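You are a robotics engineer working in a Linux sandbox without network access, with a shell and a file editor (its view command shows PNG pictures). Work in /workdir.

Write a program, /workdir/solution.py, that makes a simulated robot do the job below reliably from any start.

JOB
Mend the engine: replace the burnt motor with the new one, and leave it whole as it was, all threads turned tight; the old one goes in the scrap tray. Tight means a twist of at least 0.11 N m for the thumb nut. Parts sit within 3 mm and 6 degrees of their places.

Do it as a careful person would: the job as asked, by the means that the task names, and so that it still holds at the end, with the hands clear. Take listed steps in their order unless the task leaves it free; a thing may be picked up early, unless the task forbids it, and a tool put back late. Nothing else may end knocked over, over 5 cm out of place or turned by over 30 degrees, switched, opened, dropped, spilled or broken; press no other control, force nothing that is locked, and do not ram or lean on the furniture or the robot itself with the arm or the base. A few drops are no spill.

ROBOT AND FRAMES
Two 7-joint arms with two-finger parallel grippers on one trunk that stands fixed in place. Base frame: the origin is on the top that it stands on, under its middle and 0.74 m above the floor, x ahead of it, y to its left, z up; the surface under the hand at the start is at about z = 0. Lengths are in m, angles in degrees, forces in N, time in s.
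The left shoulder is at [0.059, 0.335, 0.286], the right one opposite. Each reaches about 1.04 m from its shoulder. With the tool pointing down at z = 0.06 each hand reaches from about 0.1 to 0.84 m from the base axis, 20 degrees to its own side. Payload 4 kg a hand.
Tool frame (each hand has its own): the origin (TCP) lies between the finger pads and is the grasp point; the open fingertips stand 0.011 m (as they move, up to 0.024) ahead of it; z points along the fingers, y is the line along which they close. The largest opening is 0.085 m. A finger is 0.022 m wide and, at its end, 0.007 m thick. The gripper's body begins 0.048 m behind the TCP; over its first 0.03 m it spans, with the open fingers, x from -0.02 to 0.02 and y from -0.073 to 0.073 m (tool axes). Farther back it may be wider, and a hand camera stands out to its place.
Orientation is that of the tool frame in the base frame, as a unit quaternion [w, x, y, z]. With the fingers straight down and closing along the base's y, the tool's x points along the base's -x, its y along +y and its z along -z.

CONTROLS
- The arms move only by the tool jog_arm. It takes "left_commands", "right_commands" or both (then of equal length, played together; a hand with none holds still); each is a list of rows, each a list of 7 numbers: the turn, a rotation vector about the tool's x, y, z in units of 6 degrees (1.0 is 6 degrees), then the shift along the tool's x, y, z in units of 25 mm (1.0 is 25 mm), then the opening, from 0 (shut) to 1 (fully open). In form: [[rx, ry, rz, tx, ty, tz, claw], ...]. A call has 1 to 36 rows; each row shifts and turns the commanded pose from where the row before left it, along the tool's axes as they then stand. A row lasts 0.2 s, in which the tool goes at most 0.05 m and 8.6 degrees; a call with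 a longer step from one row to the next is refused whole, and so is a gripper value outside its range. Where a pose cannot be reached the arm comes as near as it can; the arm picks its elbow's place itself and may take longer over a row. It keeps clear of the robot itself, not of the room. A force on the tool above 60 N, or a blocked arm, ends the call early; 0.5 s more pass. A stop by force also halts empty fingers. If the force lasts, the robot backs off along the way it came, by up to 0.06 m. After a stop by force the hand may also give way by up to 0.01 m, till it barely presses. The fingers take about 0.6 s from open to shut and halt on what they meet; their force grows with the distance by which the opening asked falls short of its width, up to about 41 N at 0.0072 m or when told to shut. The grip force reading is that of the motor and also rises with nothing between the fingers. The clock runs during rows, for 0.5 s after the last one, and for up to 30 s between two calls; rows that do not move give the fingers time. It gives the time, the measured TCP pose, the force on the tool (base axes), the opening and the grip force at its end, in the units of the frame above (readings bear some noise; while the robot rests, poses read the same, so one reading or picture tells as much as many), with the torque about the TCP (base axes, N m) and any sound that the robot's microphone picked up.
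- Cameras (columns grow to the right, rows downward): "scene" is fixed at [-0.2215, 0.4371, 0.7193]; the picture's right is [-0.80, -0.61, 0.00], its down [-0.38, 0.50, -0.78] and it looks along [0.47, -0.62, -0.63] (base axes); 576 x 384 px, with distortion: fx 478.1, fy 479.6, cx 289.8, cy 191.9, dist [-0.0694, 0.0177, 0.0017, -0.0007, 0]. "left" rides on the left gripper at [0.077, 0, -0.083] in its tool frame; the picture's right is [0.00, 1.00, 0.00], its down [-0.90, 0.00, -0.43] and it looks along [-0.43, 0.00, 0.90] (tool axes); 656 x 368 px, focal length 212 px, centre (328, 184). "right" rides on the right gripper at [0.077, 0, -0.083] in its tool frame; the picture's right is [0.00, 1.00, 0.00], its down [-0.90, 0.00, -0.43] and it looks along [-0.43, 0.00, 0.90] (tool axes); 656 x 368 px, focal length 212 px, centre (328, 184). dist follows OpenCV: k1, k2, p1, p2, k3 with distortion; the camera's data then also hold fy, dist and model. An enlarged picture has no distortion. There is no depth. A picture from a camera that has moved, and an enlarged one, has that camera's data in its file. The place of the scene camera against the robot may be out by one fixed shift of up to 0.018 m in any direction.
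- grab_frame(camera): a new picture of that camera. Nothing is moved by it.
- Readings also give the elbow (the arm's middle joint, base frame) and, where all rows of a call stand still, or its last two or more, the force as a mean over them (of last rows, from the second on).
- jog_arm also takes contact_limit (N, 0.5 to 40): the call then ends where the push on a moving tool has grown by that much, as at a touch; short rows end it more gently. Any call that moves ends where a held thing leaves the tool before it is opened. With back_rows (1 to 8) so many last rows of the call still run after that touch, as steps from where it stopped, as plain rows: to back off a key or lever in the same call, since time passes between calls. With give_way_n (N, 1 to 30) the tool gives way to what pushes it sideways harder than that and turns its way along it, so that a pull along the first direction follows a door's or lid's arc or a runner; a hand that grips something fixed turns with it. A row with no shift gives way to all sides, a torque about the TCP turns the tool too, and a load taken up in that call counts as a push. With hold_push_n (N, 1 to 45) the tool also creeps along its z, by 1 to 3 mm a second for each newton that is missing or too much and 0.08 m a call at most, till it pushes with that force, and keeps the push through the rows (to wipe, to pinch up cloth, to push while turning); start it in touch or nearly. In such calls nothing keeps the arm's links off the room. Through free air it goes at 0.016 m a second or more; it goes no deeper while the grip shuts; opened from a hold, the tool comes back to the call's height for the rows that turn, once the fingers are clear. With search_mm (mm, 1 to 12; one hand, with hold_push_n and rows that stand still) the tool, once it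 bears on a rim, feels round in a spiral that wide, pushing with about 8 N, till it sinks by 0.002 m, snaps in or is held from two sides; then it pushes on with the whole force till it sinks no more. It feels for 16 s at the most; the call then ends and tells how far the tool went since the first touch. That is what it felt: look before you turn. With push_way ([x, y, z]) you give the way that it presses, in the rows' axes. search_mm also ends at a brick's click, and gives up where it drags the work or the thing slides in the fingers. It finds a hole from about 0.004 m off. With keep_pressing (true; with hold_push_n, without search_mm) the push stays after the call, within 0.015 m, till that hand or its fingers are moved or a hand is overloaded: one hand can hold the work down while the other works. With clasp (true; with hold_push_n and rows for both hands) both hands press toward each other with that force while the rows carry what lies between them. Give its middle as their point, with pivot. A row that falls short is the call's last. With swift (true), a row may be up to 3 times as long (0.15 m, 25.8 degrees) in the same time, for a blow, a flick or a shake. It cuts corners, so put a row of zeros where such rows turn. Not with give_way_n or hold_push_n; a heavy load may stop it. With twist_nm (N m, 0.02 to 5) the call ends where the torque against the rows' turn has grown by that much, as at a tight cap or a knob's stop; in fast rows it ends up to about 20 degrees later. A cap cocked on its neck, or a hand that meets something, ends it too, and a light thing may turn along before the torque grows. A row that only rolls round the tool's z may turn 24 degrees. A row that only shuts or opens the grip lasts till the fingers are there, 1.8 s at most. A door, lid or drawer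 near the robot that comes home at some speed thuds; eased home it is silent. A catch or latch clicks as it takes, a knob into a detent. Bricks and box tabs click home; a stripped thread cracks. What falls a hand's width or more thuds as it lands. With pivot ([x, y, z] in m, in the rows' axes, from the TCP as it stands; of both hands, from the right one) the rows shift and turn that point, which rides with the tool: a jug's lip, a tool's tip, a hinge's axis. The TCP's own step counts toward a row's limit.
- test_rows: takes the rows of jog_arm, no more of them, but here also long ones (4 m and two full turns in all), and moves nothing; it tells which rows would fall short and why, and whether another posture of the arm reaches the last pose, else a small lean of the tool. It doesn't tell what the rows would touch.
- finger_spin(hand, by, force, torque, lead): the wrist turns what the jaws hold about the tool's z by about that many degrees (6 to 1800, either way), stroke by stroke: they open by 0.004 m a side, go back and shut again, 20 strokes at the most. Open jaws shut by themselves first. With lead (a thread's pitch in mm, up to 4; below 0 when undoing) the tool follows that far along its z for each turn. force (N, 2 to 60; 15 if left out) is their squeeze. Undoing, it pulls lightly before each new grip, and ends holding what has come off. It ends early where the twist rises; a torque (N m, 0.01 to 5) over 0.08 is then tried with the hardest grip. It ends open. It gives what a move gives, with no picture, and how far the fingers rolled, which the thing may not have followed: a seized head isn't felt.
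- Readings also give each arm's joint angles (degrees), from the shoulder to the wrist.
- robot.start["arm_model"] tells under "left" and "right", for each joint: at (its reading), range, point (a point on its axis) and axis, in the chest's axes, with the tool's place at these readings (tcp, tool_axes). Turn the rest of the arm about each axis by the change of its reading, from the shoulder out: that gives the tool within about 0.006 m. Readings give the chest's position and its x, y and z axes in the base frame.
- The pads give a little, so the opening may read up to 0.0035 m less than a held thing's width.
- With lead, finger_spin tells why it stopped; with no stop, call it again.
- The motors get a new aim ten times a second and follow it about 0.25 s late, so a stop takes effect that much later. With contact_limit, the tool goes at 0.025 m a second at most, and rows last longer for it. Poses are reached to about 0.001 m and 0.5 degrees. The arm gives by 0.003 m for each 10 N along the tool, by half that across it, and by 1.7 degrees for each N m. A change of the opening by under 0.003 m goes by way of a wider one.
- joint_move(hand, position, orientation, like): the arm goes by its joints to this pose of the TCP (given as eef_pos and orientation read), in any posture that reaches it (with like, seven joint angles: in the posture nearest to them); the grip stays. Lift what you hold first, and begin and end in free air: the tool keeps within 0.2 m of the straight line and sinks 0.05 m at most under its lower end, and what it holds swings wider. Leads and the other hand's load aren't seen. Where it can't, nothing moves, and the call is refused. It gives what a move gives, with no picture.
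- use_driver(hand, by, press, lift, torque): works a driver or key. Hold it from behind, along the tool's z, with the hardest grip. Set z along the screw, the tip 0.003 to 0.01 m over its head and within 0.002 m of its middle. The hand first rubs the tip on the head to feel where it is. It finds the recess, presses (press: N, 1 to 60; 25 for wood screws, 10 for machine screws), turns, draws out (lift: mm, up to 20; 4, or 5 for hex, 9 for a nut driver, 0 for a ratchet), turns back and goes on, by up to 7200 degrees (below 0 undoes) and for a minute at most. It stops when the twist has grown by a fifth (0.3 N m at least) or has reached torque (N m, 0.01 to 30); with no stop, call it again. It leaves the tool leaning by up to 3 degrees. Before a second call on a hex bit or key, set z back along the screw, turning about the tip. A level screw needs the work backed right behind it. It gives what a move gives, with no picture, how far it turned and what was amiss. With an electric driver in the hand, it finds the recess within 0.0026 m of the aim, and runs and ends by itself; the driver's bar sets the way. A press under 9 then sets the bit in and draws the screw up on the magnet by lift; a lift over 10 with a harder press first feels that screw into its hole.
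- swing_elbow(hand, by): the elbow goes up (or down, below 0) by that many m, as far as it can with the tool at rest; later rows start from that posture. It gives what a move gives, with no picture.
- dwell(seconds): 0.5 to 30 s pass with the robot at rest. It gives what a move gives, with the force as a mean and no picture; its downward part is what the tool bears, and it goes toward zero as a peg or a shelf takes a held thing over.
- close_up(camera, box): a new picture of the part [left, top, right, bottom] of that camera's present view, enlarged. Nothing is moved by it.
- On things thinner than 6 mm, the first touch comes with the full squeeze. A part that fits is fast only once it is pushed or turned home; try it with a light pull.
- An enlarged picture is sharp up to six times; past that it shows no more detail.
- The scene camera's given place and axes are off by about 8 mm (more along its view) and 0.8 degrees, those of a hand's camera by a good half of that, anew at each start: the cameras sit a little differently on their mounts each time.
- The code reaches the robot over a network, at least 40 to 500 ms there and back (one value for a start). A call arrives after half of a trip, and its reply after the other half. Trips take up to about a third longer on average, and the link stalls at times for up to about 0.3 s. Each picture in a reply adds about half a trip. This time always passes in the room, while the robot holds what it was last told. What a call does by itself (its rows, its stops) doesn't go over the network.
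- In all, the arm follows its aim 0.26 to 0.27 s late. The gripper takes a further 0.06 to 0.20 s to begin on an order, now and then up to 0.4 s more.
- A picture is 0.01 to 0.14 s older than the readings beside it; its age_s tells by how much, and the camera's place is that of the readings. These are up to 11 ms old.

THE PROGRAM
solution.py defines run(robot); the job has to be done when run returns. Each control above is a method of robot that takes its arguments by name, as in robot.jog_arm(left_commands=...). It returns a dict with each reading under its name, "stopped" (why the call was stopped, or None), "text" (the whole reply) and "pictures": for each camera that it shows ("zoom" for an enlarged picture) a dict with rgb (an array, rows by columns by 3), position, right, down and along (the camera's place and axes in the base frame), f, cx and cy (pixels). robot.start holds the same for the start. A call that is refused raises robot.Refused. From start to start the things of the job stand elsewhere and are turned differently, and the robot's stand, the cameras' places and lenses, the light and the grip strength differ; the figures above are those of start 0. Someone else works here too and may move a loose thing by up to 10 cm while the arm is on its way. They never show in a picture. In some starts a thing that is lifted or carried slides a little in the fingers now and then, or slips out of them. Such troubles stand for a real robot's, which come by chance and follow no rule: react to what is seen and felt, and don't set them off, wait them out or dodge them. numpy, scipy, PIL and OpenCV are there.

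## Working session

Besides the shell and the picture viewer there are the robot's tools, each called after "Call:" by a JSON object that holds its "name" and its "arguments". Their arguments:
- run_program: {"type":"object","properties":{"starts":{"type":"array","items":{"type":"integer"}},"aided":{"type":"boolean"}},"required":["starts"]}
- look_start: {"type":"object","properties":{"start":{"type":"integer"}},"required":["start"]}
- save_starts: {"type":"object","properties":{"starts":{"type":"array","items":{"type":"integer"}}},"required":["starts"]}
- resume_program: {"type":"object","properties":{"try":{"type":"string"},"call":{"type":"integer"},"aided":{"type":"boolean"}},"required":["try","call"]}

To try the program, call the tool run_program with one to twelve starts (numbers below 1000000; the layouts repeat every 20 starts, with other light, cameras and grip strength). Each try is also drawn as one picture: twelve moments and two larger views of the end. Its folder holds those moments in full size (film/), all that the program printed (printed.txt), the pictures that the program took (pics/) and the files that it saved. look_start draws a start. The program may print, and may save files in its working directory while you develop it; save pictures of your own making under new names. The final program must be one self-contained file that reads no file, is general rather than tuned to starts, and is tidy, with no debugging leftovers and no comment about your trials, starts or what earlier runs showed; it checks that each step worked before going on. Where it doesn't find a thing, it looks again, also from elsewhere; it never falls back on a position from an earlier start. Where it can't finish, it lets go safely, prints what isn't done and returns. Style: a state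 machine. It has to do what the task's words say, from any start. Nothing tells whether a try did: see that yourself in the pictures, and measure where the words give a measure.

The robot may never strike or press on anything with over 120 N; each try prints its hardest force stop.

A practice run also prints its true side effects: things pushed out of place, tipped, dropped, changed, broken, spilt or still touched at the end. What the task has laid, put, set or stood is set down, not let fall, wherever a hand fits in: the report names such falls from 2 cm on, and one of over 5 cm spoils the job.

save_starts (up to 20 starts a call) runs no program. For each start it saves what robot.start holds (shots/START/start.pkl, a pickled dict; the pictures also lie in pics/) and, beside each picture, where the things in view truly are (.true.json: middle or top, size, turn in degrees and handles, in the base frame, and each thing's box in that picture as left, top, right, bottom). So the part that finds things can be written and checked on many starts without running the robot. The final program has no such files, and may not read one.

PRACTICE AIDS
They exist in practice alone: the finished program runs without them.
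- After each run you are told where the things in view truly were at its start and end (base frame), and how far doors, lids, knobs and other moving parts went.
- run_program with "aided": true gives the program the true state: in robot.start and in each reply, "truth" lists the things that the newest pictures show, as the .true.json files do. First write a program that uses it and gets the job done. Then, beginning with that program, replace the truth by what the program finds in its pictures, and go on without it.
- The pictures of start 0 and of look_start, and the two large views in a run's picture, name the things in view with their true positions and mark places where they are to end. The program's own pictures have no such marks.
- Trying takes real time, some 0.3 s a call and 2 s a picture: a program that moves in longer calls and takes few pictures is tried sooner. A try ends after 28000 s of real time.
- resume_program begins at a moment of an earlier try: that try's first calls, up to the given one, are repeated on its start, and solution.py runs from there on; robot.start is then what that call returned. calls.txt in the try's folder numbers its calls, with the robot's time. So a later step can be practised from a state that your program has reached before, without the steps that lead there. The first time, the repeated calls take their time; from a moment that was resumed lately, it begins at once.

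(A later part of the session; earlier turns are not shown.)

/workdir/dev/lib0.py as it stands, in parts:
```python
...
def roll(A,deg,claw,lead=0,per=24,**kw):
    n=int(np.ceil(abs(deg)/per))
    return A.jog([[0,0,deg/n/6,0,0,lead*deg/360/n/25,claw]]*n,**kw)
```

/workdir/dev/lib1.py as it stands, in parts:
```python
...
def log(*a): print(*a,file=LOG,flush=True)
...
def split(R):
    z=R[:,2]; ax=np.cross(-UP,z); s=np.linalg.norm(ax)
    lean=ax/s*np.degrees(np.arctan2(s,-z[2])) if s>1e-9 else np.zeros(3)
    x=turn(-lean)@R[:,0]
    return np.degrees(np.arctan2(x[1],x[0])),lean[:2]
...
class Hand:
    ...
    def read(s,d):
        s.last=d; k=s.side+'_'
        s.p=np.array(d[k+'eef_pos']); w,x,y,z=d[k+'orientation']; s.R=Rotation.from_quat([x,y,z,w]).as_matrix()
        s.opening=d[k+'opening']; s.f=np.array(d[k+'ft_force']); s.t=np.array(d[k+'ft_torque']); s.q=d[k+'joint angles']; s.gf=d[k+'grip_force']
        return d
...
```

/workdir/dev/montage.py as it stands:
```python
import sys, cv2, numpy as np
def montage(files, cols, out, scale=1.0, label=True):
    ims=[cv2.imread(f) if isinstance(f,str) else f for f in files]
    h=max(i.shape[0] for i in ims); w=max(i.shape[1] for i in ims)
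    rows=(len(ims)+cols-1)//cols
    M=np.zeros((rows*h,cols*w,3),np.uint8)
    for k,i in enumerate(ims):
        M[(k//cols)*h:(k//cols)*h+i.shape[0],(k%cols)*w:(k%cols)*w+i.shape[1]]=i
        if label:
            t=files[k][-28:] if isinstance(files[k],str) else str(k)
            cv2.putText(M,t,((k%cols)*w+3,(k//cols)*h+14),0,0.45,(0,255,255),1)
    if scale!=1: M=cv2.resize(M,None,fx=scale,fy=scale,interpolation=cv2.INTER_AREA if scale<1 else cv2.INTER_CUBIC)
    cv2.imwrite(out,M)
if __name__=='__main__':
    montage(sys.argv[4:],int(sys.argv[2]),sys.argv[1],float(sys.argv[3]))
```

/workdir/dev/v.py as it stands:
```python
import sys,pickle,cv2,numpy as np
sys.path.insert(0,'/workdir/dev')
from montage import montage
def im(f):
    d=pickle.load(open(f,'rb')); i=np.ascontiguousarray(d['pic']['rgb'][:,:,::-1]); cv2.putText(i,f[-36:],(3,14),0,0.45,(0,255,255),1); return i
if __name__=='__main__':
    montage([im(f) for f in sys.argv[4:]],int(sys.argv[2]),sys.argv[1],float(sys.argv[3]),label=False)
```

View /workdir/dev/m1.png

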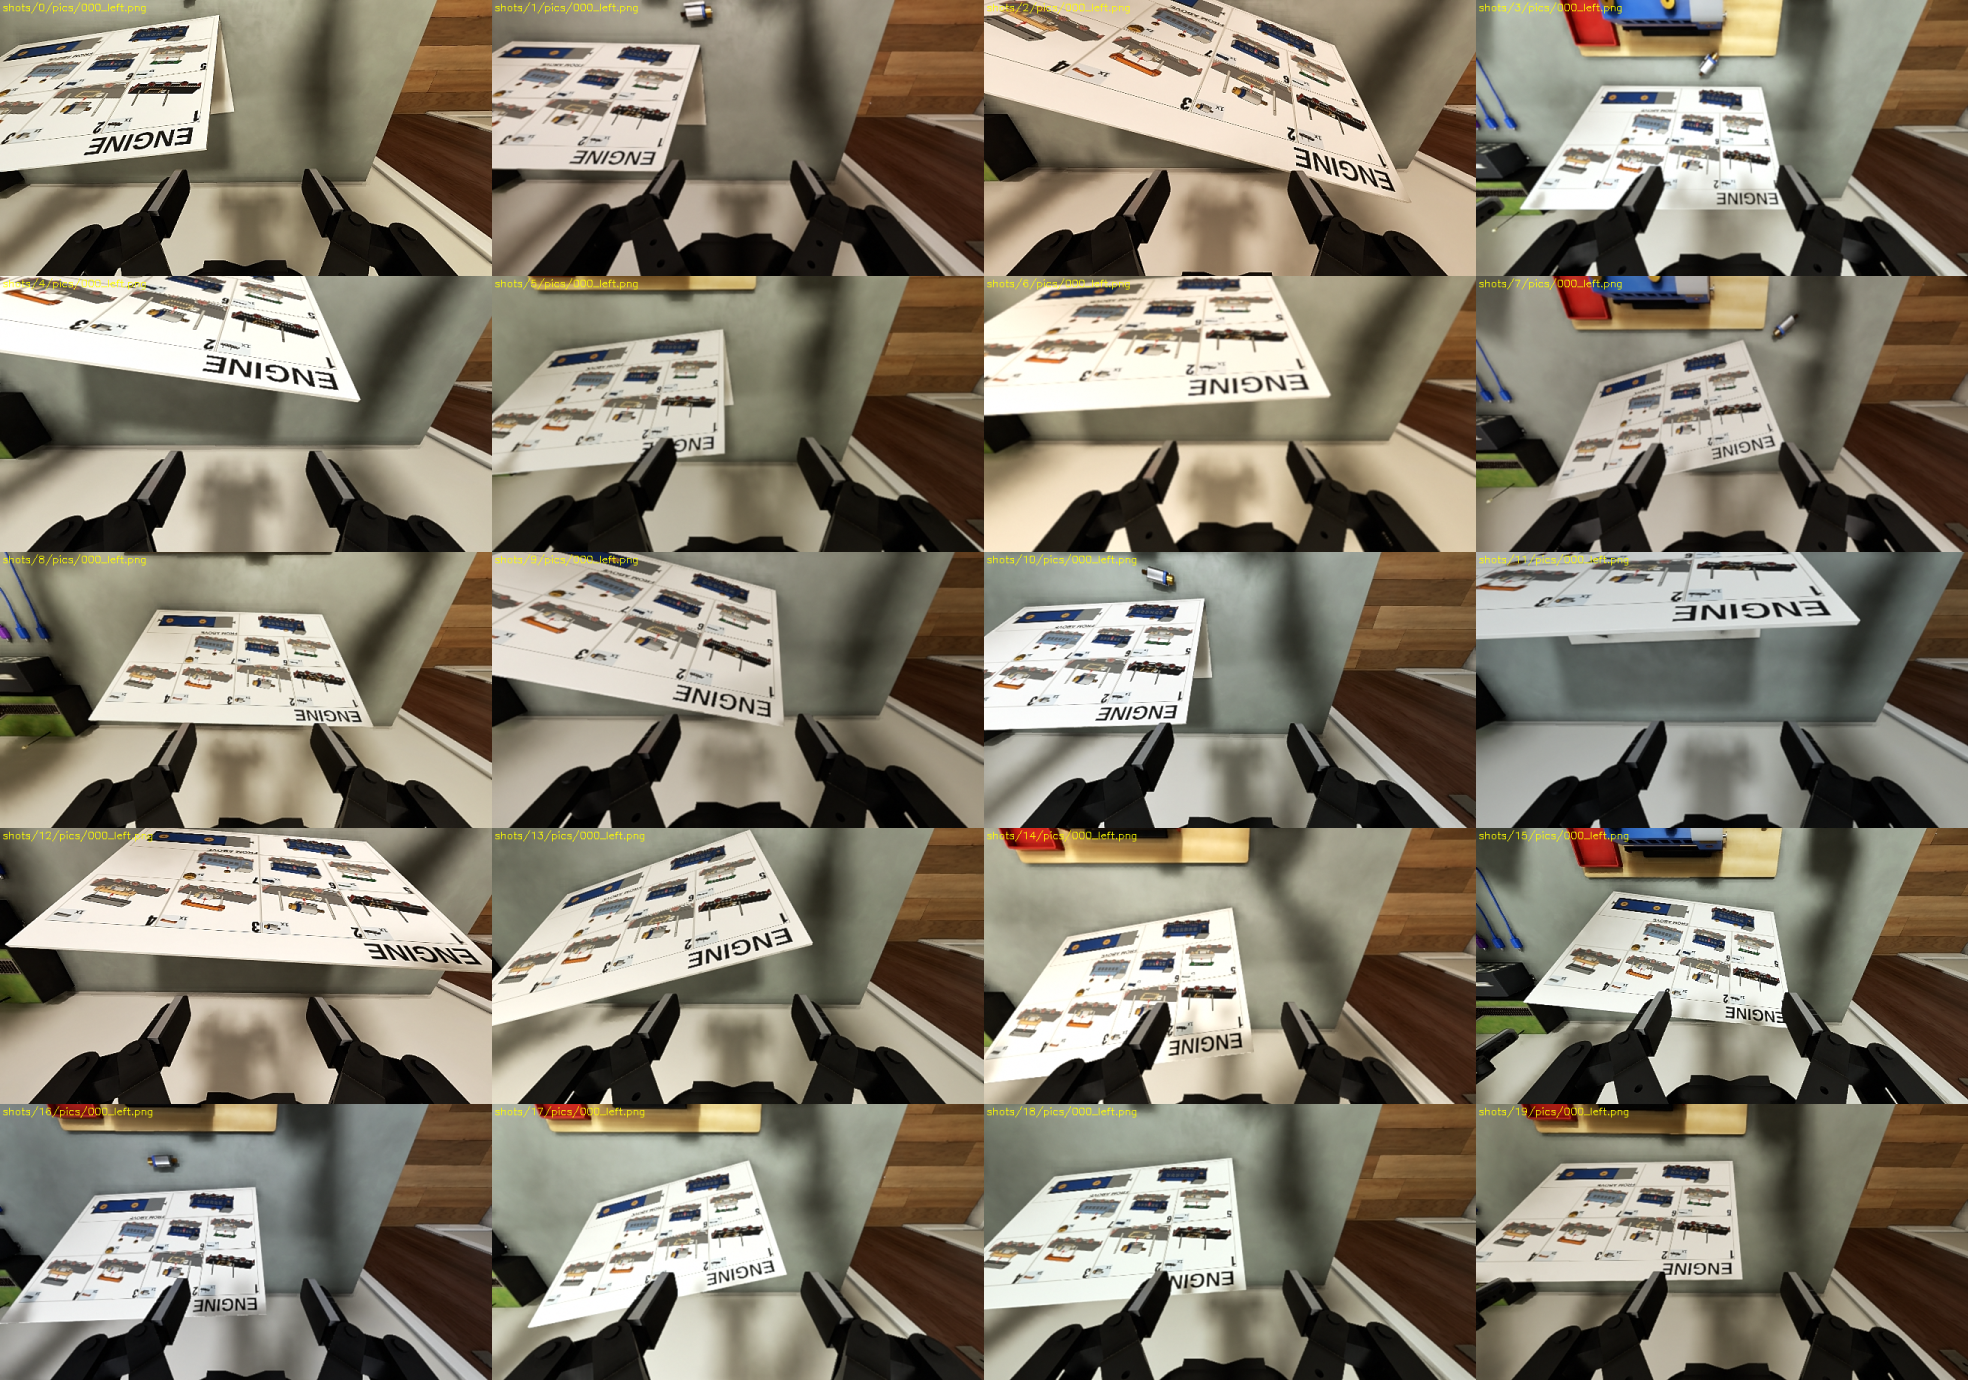

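```bash
cd /workdir; grep -l dist shots/*/pics/*left.json shots/*/pics/*right.json | wc -l; cd runs/010_start12; python3 ../../dev/v.py /workdir/dev/m1.png 3 1 nut_held0.pkl body_top.pkl body_above.pkl body_on.pkl body_home.pkl nut_on1.pkl ../008_start12/board_out_obl.pkl ../008_start12/ballast_out_obl.pkl ../008_start12/board_in_obl.pkl; python3 -c "
import pickle;d=pickle.load(open('nut_held0.pkl','rb'));print({k:v for k,v in d['pic'].items() if k!='rgb'},d['pic']['rgb'].shape)"; ls film
```

```text
0
{'position': array([0.3627, 0.2532, 0.1383]), 'right': array([-1.e+00,  6.e-04,  7.e-04]), 'down': array([8.000e-04, 9.031e-01, 4.295e-01]), 'along': array([-4.000e-04,  4.295e-01, -9.031e-01]), 'f': 846.0, 'cx': 328.0, 'cy': -24.0, 'age_s': 0.099} (368, 656, 3)
00_525s.png
01_553s.png
02_582s.png
03_649s.png
04_686s.png
05_730s.png
06_772s.png
07_814s.png
08_860s.png
09_959s.png
10_1010s.png
11_1012s.png
```

View /workdir/dev/m1.png

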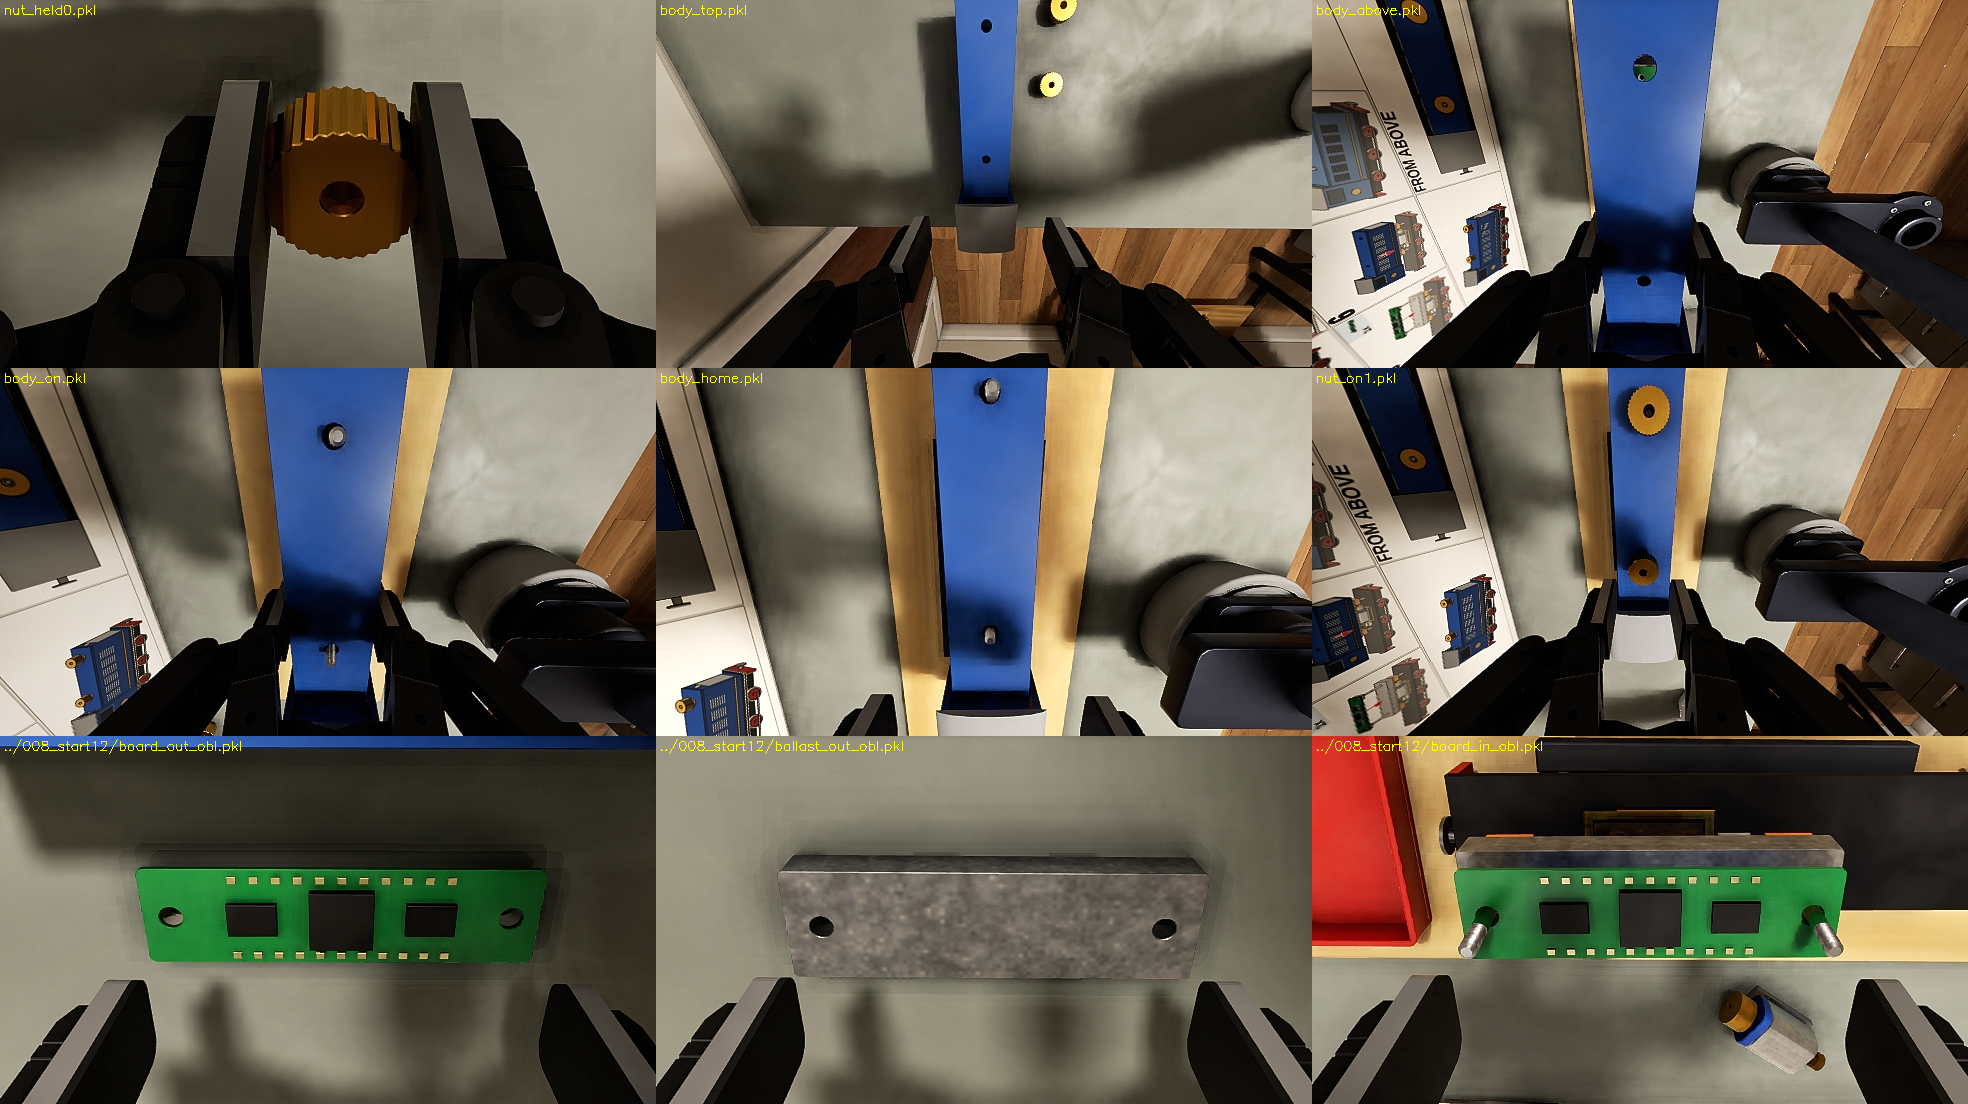

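```bash
mkdir -p /workdir/src; cd /workdir; cat > src/a_geometry.py <<'E'
"""Replaces the burnt motor of a model engine with the new one.

The left hand does the work and finds everything with its own camera, by
matching simple 3-D shapes of the parts to the pictures.  Lengths are in
metres and angles in degrees; a pose is a 4 x 4 matrix in the base frame.
"""
import cv2
import numpy as np
from scipy.optimize import least_squares
from scipy.spatial.transform import Rotation

UP = np.array([0.0, 0.0, 1.0])


class Trouble(Exception):
    """A step did not work out."""


# ---------------------------------------------------------------- geometry

def turn(vector):
    return Rotation.from_rotvec(np.radians(np.asarray(vector, float))).as_matrix()


def turn_of(matrix):
    return np.degrees(Rotation.from_matrix(matrix).as_rotvec())


def frame(place=(0, 0, 0), axes=np.eye(3)):
    pose = np.eye(4)
    pose[:3, :3], pose[:3, 3] = axes, place
    return pose


def shift(x=0.0, y=0.0, z=0.0, yaw=0.0):
    return frame((x, y, z), turn((0, 0, yaw)))


def twist(step):
    return frame(step[:3], turn(step[3:]))


def inverse(pose):
    return frame(-pose[:3, :3].T @ pose[:3, 3], pose[:3, :3].T)


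def carry(pose, points):
    return np.asarray(points, float) @ pose[:3, :3].T + pose[:3, 3]


def heading(pose):
    return np.degrees(np.arctan2(pose[1, 0], pose[0, 0]))


def tilt(pose):
    return np.degrees(np.arccos(np.clip(pose[2, 2], -1, 1)))


def wrap(angle):
    return (angle + 180) % 360 - 180


def apart(a, b):
    """The distance and the angle between two poses."""
    step = inverse(a) @ b
    return np.linalg.norm(step[:3, 3]), np.linalg.norm(turn_of(step[:3, :3]))


def unit(vectors):
    return vectors / np.maximum(np.linalg.norm(vectors, axis=-1, keepdims=True), 1e-12)

E
cat > src/b_shapes.py <<'E'

# ------------------------------------------------------------------ shapes

def ring(radius, x=0.0, y=0.0, corners=20):
    angles = np.arange(corners) * 2 * np.pi / corners
    return np.c_[x + radius * np.cos(angles), y + radius * np.sin(angles)]


def oblong(x0, x1, y0, y1, radius=0.0):
    if not radius:
        return np.array([[x1, y1], [x0, y1], [x0, y0], [x1, y0]], float)
    centres = oblong(x0 + radius, x1 - radius, y0 + radius, y1 - radius)
    angles = np.radians(np.arange(4)[:, None] * 90 + np.arange(0, 91, 22.5))
    arcs = centres[:, None] + radius * np.stack([np.cos(angles), np.sin(angles)], -1)
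    return arcs.reshape(-1, 2)


ALONG_X = frame(axes=np.array([[0, 0, 1], [1, 0, 0], [0, 1, 0]], float))


class Solid:
    """A convex outline (mm), drawn out from low to high along the z of its frame."""

    def __init__(self, outline, low, high, colour=None, axes=np.eye(4), holes=(), weight=1.0):
        self.outline = np.asarray(outline, float) / 1000
        self.low, self.high = low / 1000, high / 1000
        self.holes = [np.asarray(hole, float) / 1000 for hole in holes]
        self.colour, self.axes, self.weight = colour, axes, weight
        along = unit(np.roll(self.outline, -1, 0) - self.outline)
        self.sides = np.c_[along[:, 1], -along[:, 0], np.zeros(len(along))]
        normals = np.vstack([self.sides, UP, -UP])
        offsets = np.r_[(self.sides[:, :2] * self.outline).sum(1), self.high, -self.low]
        self.normals = normals @ axes[:3, :3].T
        self.offsets = offsets + self.normals @ axes[:3, 3]

    def gap(self, points):
        """How far the points lie outside; below zero inside."""
        return (points @ self.normals.T - self.offsets).max(-1)

    def hides(self, points, eye):
        """Whether the solid stands between each point and the eye."""
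        depth = points @ self.normals.T - self.offsets + 0.0004
        rate = (eye - points) @ self.normals.T
        at = -depth / np.where(abs(rate) < 1e-12, 1e-12, rate)
        enters = np.where(rate < -1e-12, at, 0).max(1)
        leaves = np.where(rate >= -1e-12, at, 1).min(1)
        return np.maximum(enters, 0) < np.minimum(leaves, 1)

    def edges(self, step):
        """Rows of: point, direction, the two faces' normals, outline only, weight."""
        rows = []

        def line(a, b, first, second, soft=False, weight=1.0):
            length = np.linalg.norm(b - a)
            count = max(1, round(length / step))
            for k in range(count):
                rows.append([*(a + (b - a) * (k + 0.5) / count), *unit(b - a), *first, *second,
                             soft, weight * self.weight * min(1.0, 2 * length / count / step)])

        for k, corner in enumerate(self.outline):
            following = self.outline[(k + 1) % len(self.outline)]
            for level, face in ((self.high, UP), (self.low, -UP)):
                line(np.r_[corner, level], np.r_[following, level], face, self.sides[k])
            line(np.r_[corner, self.low], np.r_[corner, self.high], self.sides[k - 1],
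                 self.sides[k], self.sides[k - 1] @ self.sides[k] > 0.7)
        for hole in self.holes:
            for a, b in zip(hole, np.roll(hole, -1, 0)):
                for level, face in ((self.high, UP), (self.low, -UP)):
                    line(np.r_[a, level], np.r_[b, level], face, face, weight=1.5)
        return self.placed(np.array(rows), 4)

    def faces(self, step):
        """Rows of: point, normal."""
        rows = []
        least, most = self.outline.min(0), self.outline.max(0)
        grid = [np.linspace(a, b, 2 * max(2, round((b - a) / step)) + 1)[1::2]
                for a, b in zip([*least, self.low], [*most, self.high])]
        for point in ((x, y) for x in grid[0] for y in grid[1]):
            inside = (self.sides[:, :2] * (point - self.outline)).sum(1).max() < -0.0008
            if inside and not any(np.all(abs(point - h.mean(0)) < np.ptp(h, axis=0) / 2 + 0.001)
                                  for h in self.holes):
                rows += [[*point, self.high, *UP], [*point, self.low, *-UP]]
        loop = np.vstack([self.outline, self.outline[:1]])
        way = np.r_[0, np.cumsum(np.linalg.norm(np.diff(loop, axis=0), axis=1))]
        for at in np.arange(step / 2, way[-1], step):
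            point = [np.interp(at, way, loop[:, k]) for k in (0, 1)]
            rows += [[*point, z, *self.sides[np.searchsorted(way, at) - 1]] for z in grid[2]]
        return self.placed(np.array(rows), 2)

    def placed(self, rows, triples):
        for k in range(0, 3 * triples, 3):
            rows[:, k:k + 3] = rows[:, k:k + 3] @ self.axes[:3, :3].T
        rows[:, :3] += self.axes[:3, 3]
        return rows


def box(x0, x1, y0, y1, z0, z1, colour=None, radius=0.0, **more):
    return Solid(oblong(x0, x1, y0, y1, radius), z0, z1, colour, **more)


class Shape:
    """Solids that make up a thing, with points on its edges and on its coloured faces."""

    def __init__(self, *solids, step=0.003):
        self.solids = solids
        edges = [self.outer(s, s.edges(step)) for s in solids if s.weight]
        self.edges = np.vstack(edges) if edges else np.zeros((0, 14))
        faces = [(s.colour, self.outer(s, s.faces(1.6 * step))) for s in solids if s.colour]
        self.faces = np.vstack([rows for _, rows in faces]) if faces else np.zeros((0, 6))
        self.colours = np.array([colour for colour, rows in faces for _ in rows])

    def outer(self, solid, rows):
        """The rows whose points are not buried in another solid."""
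        keep = np.ones(len(rows), bool)
        for other in self.solids:
            if other is not solid:
                keep &= other.gap(rows[:, :3]) > -0.0002
        return rows[keep]

    def gap(self, pose, points):
        local = carry(inverse(pose), points)
        return np.min([solid.gap(local) for solid in self.solids], 0)

    def hides(self, pose, points, eye):
        back = inverse(pose)
        local, eye = carry(back, points), carry(back, eye)
        return np.any([solid.hides(local, eye) for solid in self.solids], 0)

E
cat > src/d_vision.py <<'E'

# ------------------------------------------------------------------ vision

HUES = {'blue': (200, 245, 0.45), 'green': (105, 170, 0.3), 'orange': (15, 45, 0.6),
        'brass': (22, 66, 0.5), 'brown': (5, 42, 0.5), 'red': (-18, 12, 0.5),
        'wood': (28, 58, 0.25)}


class Picture:
    """One picture, the pose of its camera, and the things that may block its view."""

    def __init__(self, data, mount, blockers=()):
        self.rgb = np.ascontiguousarray(data['rgb'])
        self.given = frame(data['position'], np.c_[data['right'], data['down'], data['along']])
        self.pose = self.given @ mount
        self.focal, self.centre = data['f'], np.array([data['cx'], data['cy']]) - 0.5
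        self.size = np.array(self.rgb.shape[1::-1])
        self.blockers = list(blockers)
        self.maps = {}

    @property
    def eye(self):
        return self.pose[:3, 3]

    def project(self, points):
        local = (points - self.eye) @ self.pose[:3, :3]
        return self.centre + self.focal * local[..., :2] / np.maximum(local[..., 2:], 1e-3)

    def shows(self, pixels):
        return np.all((pixels > 2) & (pixels < self.size - 3), -1)

    def clear(self, points):
        """Whether each point is in the picture with nothing known in front of it."""
        seen = self.shows(self.project(points))
        for shape, pose in self.blockers:
            seen &= ~shape.hides(pose, points, self.eye)
        return seen

    def on_level(self, pixels, z):
        rays = np.c_[(pixels - self.centre) / self.focal, np.ones(len(pixels))] @ self.pose[:3, :3].T
        return self.eye + rays * ((z - self.eye[2]) / np.minimum(rays[:, 2], -1e-3))[:, None]

    def pixels_per_metre(self, point):
        return self.focal / max((point - self.eye) @ self.pose[:3, 2], 0.03)

    @staticmethod
    def sample(image, pixels):
        flat = pixels.reshape(-1, 2).astype(np.float32)
        padded = np.resize(flat, (-(-max(len(flat), 1) // 1024), 1024, 2)) if len(flat) else \
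            np.zeros((1, 1, 2), np.float32)
        values = cv2.remap(image, padded, None, cv2.INTER_LINEAR)
        return values.reshape(-1, *image.shape[2:])[:len(flat)].reshape(*pixels.shape[:-1], *image.shape[2:])

    def slopes(self, blur):
        """Products of the colour slopes, scaled so that a sharp step gives its height squared."""
        blur = round(1.4 ** round(np.log(max(blur, 0.9)) / np.log(1.4)), 2)
        if blur not in self.maps:
            smooth = cv2.GaussianBlur(np.log(self.rgb.astype(np.float32) + 20), (0, 0), blur)
            scale = np.hypot(blur, 0.8) * 2.5 / 8
            dx = cv2.Sobel(smooth, cv2.CV_32F, 1, 0, scale=scale)
            dy = cv2.Sobel(smooth, cv2.CV_32F, 0, 1, scale=scale)
            self.maps[blur] = np.dstack([(dx * dx).mean(2), (dx * dy).mean(2), (dy * dy).mean(2)])
        return self.maps[blur]

    def steps(self, pixels, across, blur):
        """The squared colour steps across and along lines through the pixels."""
        xx, xy, yy = np.moveaxis(self.sample(self.slopes(blur), pixels), -1, 0)
        nx, ny = across[..., 0], across[..., 1]
        over = xx * nx * nx + 2 * xy * nx * ny + yy * ny * ny
        return over, xx + yy - over

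    def edginess(self, pixels, across, blur):
        over, along = self.steps(pixels, across, blur)
        return (over - along) / (over + along + 0.015)

    def likeness(self, colour):
        """How much each pixel looks like the colour, from 0 to 1."""
        if colour not in self.maps:
            smooth = cv2.GaussianBlur(self.rgb.astype(np.float32) / 255, (0, 0), 1.0)
            hue, saturation, value = cv2.split(cv2.cvtColor(smooth, cv2.COLOR_RGB2HSV))
            saturation = saturation * value / (value + 0.015)
            if colour == 'grey':
                like = np.clip((0.42 - saturation) / 0.12, 0, 1) * np.clip((value - 0.07) / 0.05, 0, 1)
            elif colour == 'dark':
                like = np.clip((0.45 - value) / 0.15, 0, 1)
            else:
                low, high, least = HUES[colour]
                inside = (high - low) / 2 - abs(wrap(hue - (low + high) / 2))
                like = np.clip(inside / 6 + 1, 0, 1) * np.clip((saturation - least) / 0.12 + 1, 0, 1)
            self.maps[colour] = like.astype(np.float32)
        return self.maps[colour]


def facing(edges, eye):
    """Which edges face an eye (or each of many) that is given in the shape's frame."""
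    sight = eye[..., None, :] - edges[:, :3]
    first, second = (sight * edges[:, 6:9]).sum(-1) > 0, (sight * edges[:, 9:12]).sum(-1) > 0
    return np.where(edges[:, 12] > 0, first ^ second, first | second)


def seen_edges(shape, pose, picture):
    edges = shape.edges[facing(shape.edges, carry(inverse(pose), picture.eye))]
    points = carry(pose, edges[:, :3])
    return edges[picture.clear(points) & ~shape.hides(pose, points, picture.eye)]


def drawn(picture, points, directions):
    """Pixels of points on lines, the lines' normals there, and how little they are foreshortened."""
    pixels = picture.project(points)
    along = picture.project(points + 0.0005 * directions) - pixels
    full = np.linalg.norm(np.cross(unit(points - picture.eye), directions), axis=-1)
    return pixels, unit(along)[..., ::-1] * (1, -1), full


def match(shape, pose, pictures):
    """How well the edges and the colours of a shape at a pose agree with the pictures, 0 to 1."""
    marks = []
    for picture in pictures:
        edges = seen_edges(shape, pose, picture)
        if len(edges) < 12:
            continue
        pixels, across, full = drawn(picture, carry(pose, edges[:, :3]), edges[:, 3:6] @ pose[:3, :3].T)
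        blur = 0.0003 * picture.pixels_per_metre(pose[:3, 3])
        edge = np.average(picture.edginess(pixels, across, blur), weights=edges[:, 13] * full + 1e-9)
        marks.append(max(edge, 0) * (0.2 + 0.8 * colour_match(shape, pose, picture)))
    return float(np.mean(marks)) if marks else 0.0


def colour_match(shape, pose, picture):
    points = carry(pose, shape.faces[:, :3])
    square = (unit(picture.eye - points) * (shape.faces[:, 3:] @ pose[:3, :3].T)).sum(1)
    seen = (square > 0.3) & picture.clear(points) & ~shape.hides(pose, points, picture.eye)
    marks = [picture.sample(picture.likeness(colour),
                            picture.project(points[seen & (shape.colours == colour)])).mean()
             for colour in set(shape.colours[seen])]
    return float(np.mean(marks)) if marks else 0.5


def refine(shape, pose, pictures, freedom, reach=0.003):
    """Moves a shape's edges onto those of the pictures.

    freedom is the doubt about the pose, in its own frame: three lengths in mm, three angles.
    """
    doubt = np.r_[np.array(freedom[:3]) / 1000, freedom[3:]]
    moved = np.zeros(6)
    for width in np.geomspace(reach, 0.00035, 2 + int(2.5 * np.log(reach / 0.00035))):
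        rates, offsets, strengths, weights, spreads = [], [], [], [], []
        for picture in pictures:
            edges = seen_edges(shape, pose, picture)
            if not len(edges):
                continue
            points = carry(pose, edges[:, :3])
            pixels, across, full = drawn(picture, points, edges[:, 3:6] @ pose[:3, :3].T)
            scale = picture.pixels_per_metre(points.mean(0))
            spread = max(width * scale, 0.9)
            push = np.stack([((picture.project(points + 1e-4 * axis) - pixels) * across).sum(1) / 1e-4
                             for axis in pose[:3, :3].T], 1)
            ladder = np.linspace(-2.5, 2.5, 25) * spread
            over, along = picture.steps(pixels[:, None] + ladder[:, None] * across[:, None],
                                        across[:, None], spread / 3.5)
            size = np.sqrt(np.maximum(over, 0))
            before, at, after = size[:, :-2], size[:, 1:-1], size[:, 2:]
            peak = (at >= before) & (at > after)
            rest = 0.5 * (before - after) / np.minimum(before - 2 * at + after, -1e-9)
            strength = np.clip((over - along) / (over + along + 0.03), 0, 1)[:, 1:-1] * peak
            rates.append(np.c_[push, np.radians(np.cross(edges[:, :3], push))] / spread)
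            offsets.append((ladder[1:-1] + rest * peak * (ladder[1] - ladder[0])) / spread)
            strengths.append(strength ** 2)
            weights.append(edges[:, 13] * full)
        if not rates:
            break
        rates, offsets, strengths = np.vstack(rates), np.vstack(offsets), np.vstack(strengths)
        weights, step = np.concatenate(weights), np.zeros(6)
        for _ in range(8):
            pull = strengths * np.exp(-0.5 * (offsets - (rates @ step)[:, None]) ** 2)
            pull *= (weights / (pull.sum(1) + 0.15))[:, None]
            normal = 0.3 * (rates.T * pull.sum(1)) @ rates + np.diag(doubt ** -2.0)
            step = np.linalg.solve(normal, 0.3 * rates.T @ (pull * offsets).sum(1) - moved / doubt ** 2)
        pose, moved = pose @ twist(step), moved + step
    return pose


def rough_marks(shape, poses, picture, blur):
    """A quick, blurred match of many poses to one picture."""
    edges = shape.edges[np.random.default_rng(0).permutation(len(shape.edges))]
    middle = carry(inverse(poses[len(poses) // 2]), picture.eye)
    top = poses[0][2, :3]
    edges = edges[np.where(edges[:, 12] > 0, facing(edges, middle),
                           np.maximum(edges[:, 6:9] @ top, edges[:, 9:12] @ top) > 0.6)]
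    edges = edges[~shape.hides(np.eye(4), edges[:, :3], top)][:70]
    faces = np.flatnonzero(shape.faces[:, 3:] @ top > 0.6)
    faces = faces[~shape.hides(np.eye(4), shape.faces[faces, :3], top)]
    pixel_blur = blur * picture.pixels_per_metre(poses[:, :3, 3].mean(0))
    marks = []
    for some in np.array_split(poses, 1 + len(poses) // 4000):
        axes, places = some[:, :3, :3].transpose(0, 2, 1), some[:, None, :3, 3]
        pixels, across, _ = drawn(picture, edges[:, :3] @ axes + places, edges[:, 3:6] @ axes)
        edge = picture.edginess(pixels, across, pixel_blur) @ edges[:, 13] / edges[:, 13].sum()
        colours = []
        for colour in sorted(set(shape.colours[faces])):
            points = shape.faces[faces[shape.colours[faces] == colour], :3]
            points = points[::1 + len(points) // 14]
            colours.append(picture.sample(picture.likeness(colour),
                                          picture.project(points @ axes + places)).mean(1))
        marks.append((np.maximum(edge, 0) + 0.1) * (0.1 + (np.prod(colours, 0) if colours else 1)))
    return np.concatenate(marks)


def best_of(shape, guesses, pictures, freedom, blur=0.002, keep=5):
    """Refines the most likely of many guessed poses; gives (mark, pose) pairs, the best first.

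    guesses is a list of arrays of poses; those of one array have the same side up.
    """
    found = []
    for poses in (poses for poses in guesses if len(poses)):
        marks = rough_marks(shape, poses, pictures[0], blur)
        for _ in range(keep):
            k = marks.argmax()
            if marks[k] <= 0:
                break
            found.append((marks[k], poses[k]))
            near = np.linalg.norm(poses[:, :3, 3] - poses[k, :3, 3], axis=1) < 3 * blur
            alike = (poses[:, :3, :3] * poses[k, :3, :3]).sum((1, 2)) > 2.9
            marks = np.where(near & alike, 0, marks)
    found.sort(key=lambda pair: -pair[0])
    poses = [refine(shape, pose, pictures, freedom, 1.2 * blur) for _, pose in found[:3 * keep]]
    return sorted(((match(shape, pose, pictures), pose) for pose in poses), key=lambda pair: -pair[0])


def lattice(places, yaws, rest=np.eye(4)):
    """The poses of a thing that lies as in rest, at every one of the places and yaws."""
    poses = np.tile(np.array([shift(yaw=yaw) @ rest for yaw in yaws]), (len(places), 1, 1))
    poses[:, :3, 3] += np.repeat(places, len(yaws), 0)
    return poses


def disc(centre, radius, step):
    line = np.arange(-int(radius / step), int(radius / step) + 1) * step
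    offsets = np.stack(np.meshgrid(line, line, [0.0]), -1).reshape(-1, 3)
    return np.asarray(centre, float) + offsets[np.linalg.norm(offsets, axis=1) <= radius]

E
cat > src/c_parts.py <<'E'

# The engine's frame lies on the table midway between the two studs, with x toward
# the engine's front.  A part's frame lies in the middle of its foot.
STUD = 48
STUD_TIP = 0.115


def stud_holes(radius):
    return [ring(radius, x, corners=14) for x in (-STUD, STUD)]


def nut_solid(x=0, z=0):
    return Solid(ring(10.8, x), z, z + 16, 'brass', holes=[ring(2.8, x, corners=12)])


NUT = Shape(nut_solid(), step=0.002)
NUT_PAIR = Shape(nut_solid(-STUD, 106), nut_solid(STUD, 106),
                 box(-86, 66, -21, 21, 60, 106, 'blue', weight=0), step=0.002)
E
cat > dev/t.py <<'E'
import glob,pickle,sys,time
exec(''.join(open(f).read() for f in sorted(glob.glob('/workdir/src/[a-d]_*.py'))))
sys.path.insert(0,'/workdir/dev')
from montage import montage
np.set_printoptions(precision=4,suppress=True,linewidth=200)
def load(f,mount=np.eye(4)):
    d=pickle.load(open('/workdir/runs/'+f+'.pkl','rb')); p=Picture(d['pic'],mount); p.tool=frame(d['p'],d['R']); p.opening=d['opening']; p.truth=d['truth']; p.name=f; return p
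def overlay(pic,items,k=1,crop=None):
    im=cv2.resize(pic.rgb[:,:,::-1],None,fx=k,fy=k,interpolation=cv2.INTER_CUBIC)
    allp=[]
    for shape,pose in items:
        e=seen_edges(shape,pose,pic)
        if not len(e): continue
        P=carry(pose,e[:,:3]); d=e[:,3:6]@pose[:3,:3].T*0.0005
        for a,b in zip(pic.project(P-d),pic.project(P+d)):
            cv2.line(im,tuple(int(v) for v in ((a+.5)*k-.5)*16),tuple(int(v) for v in ((b+.5)*k-.5)*16),(255,0,255),1,cv2.LINE_AA,4); allp.append(a*k)
    if crop and allp:
        c=(np.min(allp,0)+np.max(allp,0))/2; im=cv2.getRectSubPix(im,crop,(float(int(c[0]))+.5*(1-crop[0]%2),float(int(c[1]))+.5*(1-crop[1]%2)))
    cv2.putText(im,getattr(pic,'name','')[-28:],(3,12),0,0.4,(0,255,255),1)
    return im
def mont(ims,cols,scale=1.0): montage(ims,cols,'/workdir/dev/m1.png',scale,label=False)
def six(T): return np.r_[T[:3,3]*1000,turn_of(T[:3,:3])].round(2)
E
cat > dev/t1.py <<'E'
exec(open('/workdir/dev/t.py').read())
TOPS=np.array([[-.048,0,.122],[.048,0,.122]])
def solve(pics,obs,E0):
    def res(v):
        E=shift(v[6],v[7],0,v[8]); out=[]
        for p,o in zip(pics,obs):
            p.pose=p.given@twist(v[:6]); out+=list((p.project(carry(E,TOPS))-o).ravel()*212/p.focal/0.25)
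        return np.r_[out,v[:3]/0.006,v[3:6]/0.7]
    r=least_squares(res,np.r_[np.zeros(6),E0[0,3],E0[1,3],heading(E0)],x_scale=[1e-3]*3+[.3]*3+[1e-3]*2+[.3]); return r
ims=[];M={}
for s in (12,2,6,19):
    pics=[load(f'007_start{s}/cal{k}') for k in range(6)]; obs=[]
    y0={19:0.05}.get(s,-0.05)
    for i,p in enumerate(pics):
        t=time.time()
        g=lattice(disc((0.18,y0-0.031,0),0.024,0.003),[-93,-90,-87])
        f=best_of(NUT_PAIR,[g],[p],(10,10,10,1,1,3),keep=3); obs.append(p.project(carry(f[0][1],TOPS)))
        if s in (12,6): ims.append(overlay(p,[(NUT_PAIR,f[0][1])],2,(500,500)))
        print(s,i,[round(m,2) for m,_ in f],six(f[0][1]),round(time.time()-t,2))
    for sub in ([0,1,2,3,4,5],[0,1,2,4],[0,1,2,3,4],[0,1,2,5]):
        r=solve([pics[i] for i in sub],[obs[i] for i in sub],f[0][1]); print(sub,(r.x*([1e3]*3+[1]*3+[1e3]*2+[1])).round(2),'rms px',(r.fun[:-6].std()*.25).round(2))
        if len(sub)==6: M[s]=twist(r.x[:6])
pickle.dump(M,open('/workdir/dev/mounts.pkl','wb'))
mont(ims,4)
E
python3 dev/t1.py
```

```text
12 0 [0.72, 0.32, 0.32] [179.08 -80.99  -3.99  -0.48  -0.94 -90.4 ] 0.13
12 1 [0.89, 0.27, 0.2] [181.07 -78.27   2.68   0.53  -0.9  -90.56] 0.1
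12 2 [0.76, 0.46, 0.41] [177.22 -82.74   2.55  -0.43  -0.02 -90.47] 0.09
12 3 [0.87, 0.57, 0.57] [176.89 -81.57   3.3   -0.17   0.05 -90.44] 0.09
12 4 [0.7, 0.48, 0.2] [181.9  -83.     2.45   0.21  -0.03 -90.49] 0.09
12 5 [0.69, 0.69, 0.49] [182.77 -80.05   1.85  -0.2    0.25 -90.4 ] 0.08
[0, 1, 2, 3, 4, 5] [ -2.29   0.94   2.95   0.3    0.05  -0.76 180.4  -80.67 -89.72] rms px 0.22
[0, 1, 2, 4] [ -1.98   0.26   2.93   0.06  -0.15  -0.46 180.38 -80.68 -90.08] rms px 0.23
[0, 1, 2, 3, 4] [ -2.25   0.89   3.07   0.32   0.04  -0.77 180.39 -80.7  -89.73] rms px 0.21
[0, 1, 2, 5] [ -1.72  -0.54   2.66  -0.33  -0.41   0.   180.49 -80.64 -90.63] rms px 0.19
2 0 [0.73, 0.55, 0.36] [179.55 -85.23  -2.7   -0.89  -1.01 -90.06] 0.07
2 1 [0.88, 0.88, 0.22] [181.16 -80.97   5.08   0.64  -0.97 -90.05] 0.08
2 2 [0.77, 0.38, 0.34] [180.32 -82.27   4.57  -0.43  -0.   -90.01] 0.08
2 3 [0.89, 0.48, 0.37] [180.34 -81.31   4.46  -0.06   0.02 -89.98] 0.08
2 4 [0.69, 0.68, 0.49] [181.03 -79.3    4.39  -0.04   0.41 -90.02] 0.09
2 5 [0.68, 0.49, 0.34] [179.52 -78.85   4.03   0.03   0.24 -89.86] 0.09
[0, 1, 2, 3, 4, 5] [  1.27  -0.55   4.65   0.11  -0.25  -0.1  180.24 -80.35 -89.92] rms px 0.29
[0, 1, 2, 4] [  1.1   -0.63   4.84   0.05  -0.24  -0.05 180.37 -80.24 -90.02] rms px 0.21
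[0, 1, 2, 3, 4] [  0.95  -0.29   4.9    0.19  -0.14  -0.22 180.38 -80.25 -89.83] rms px 0.19
[0, 1, 2, 5] [  2.09  -2.59   4.49  -0.71  -0.87   0.84 180.2  -80.34 -91.06] rms px 0.23
6 0 [0.63, 0.52, 0.32] [179.54 -81.15 -11.59  -0.16  -0.31 -90.18] 0.07
6 1 [0.83, 0.52, 0.42] [181.83 -80.62  -6.79  -0.47  -0.92 -90.2 ] 0.08
6 2 [0.74, 0.31, 0.3] [177.35 -81.6   -7.41  -1.01  -0.73 -90.13] 0.09
6 3 [0.84, 0.39, 0.37] [177.81 -81.13  -7.25  -0.31  -0.14 -90.2 ] 0.09
6 4 [0.62, 0.43, 0.29] [177.93 -82.48  -7.55  -0.04   0.28 -89.52] 0.09
6 5 [0.67, 0.29, 0.14] [179.96 -78.72  -6.93   0.93   1.91 -90.08] 0.09
[0, 1, 2, 3, 4, 5] [ -2.05   0.47  -7.6   -0.59   0.05  -0.03 179.8  -80.73 -89.92] rms px 0.3
[0, 1, 2, 4] [ -2.08   0.56  -7.69  -0.51   0.08  -0.15 179.77 -80.9  -89.77] rms px 0.29
[0, 1, 2, 3, 4] [ -2.07   0.37  -7.73  -0.58   0.05  -0.06 179.8  -80.89 -89.89] rms px 0.27
[0, 1, 2, 5] [ -1.93   0.54  -7.58  -0.57   0.03  -0.04 179.82 -80.69 -90.02] rms px 0.27
19 0 [0.84, 0.38, 0.08] [179.06  20.92   0.19  -0.1   -0.29 -90.27] 0.07
19 1 [0.88, 0.55, 0.3] [182.06  20.76   0.07   0.67  -1.02 -90.43] 0.08
19 2 [0.76, 0.46, 0.4] [177.89  16.93  -0.49  -0.98  -0.75 -90.39] 0.08
19 3 [0.86, 0.51, 0.51] [178.12  17.87  -0.    -0.28  -0.14 -90.4 ] 0.08
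19 4 [0.66, 0.66, 0.42] [181.22  17.63  -0.38   0.25  -0.01 -90.23] 0.08
19 5 [0.64, 0.32, 0.16] [181.72  20.99  -0.37   0.37   0.79 -90.28] 0.08
[0, 1, 2, 3, 4, 5] [ -2.3   -0.01  -0.34  -0.26   0.24  -0.38 180.26  19.42 -89.88] rms px 0.23
[0, 1, 2, 4] [ -2.03  -0.28  -0.51  -0.35   0.02   0.01 180.28  19.34 -90.35] rms px 0.21
[0, 1, 2, 3, 4] [ -2.12  -0.18  -0.48  -0.31   0.08  -0.11 180.27  19.34 -90.23] rms px 0.19
[0, 1, 2, 5] [ -2.59   0.17  -0.39  -0.18   0.49  -0.78 180.22  19.45 -89.44] rms px 0.2
```

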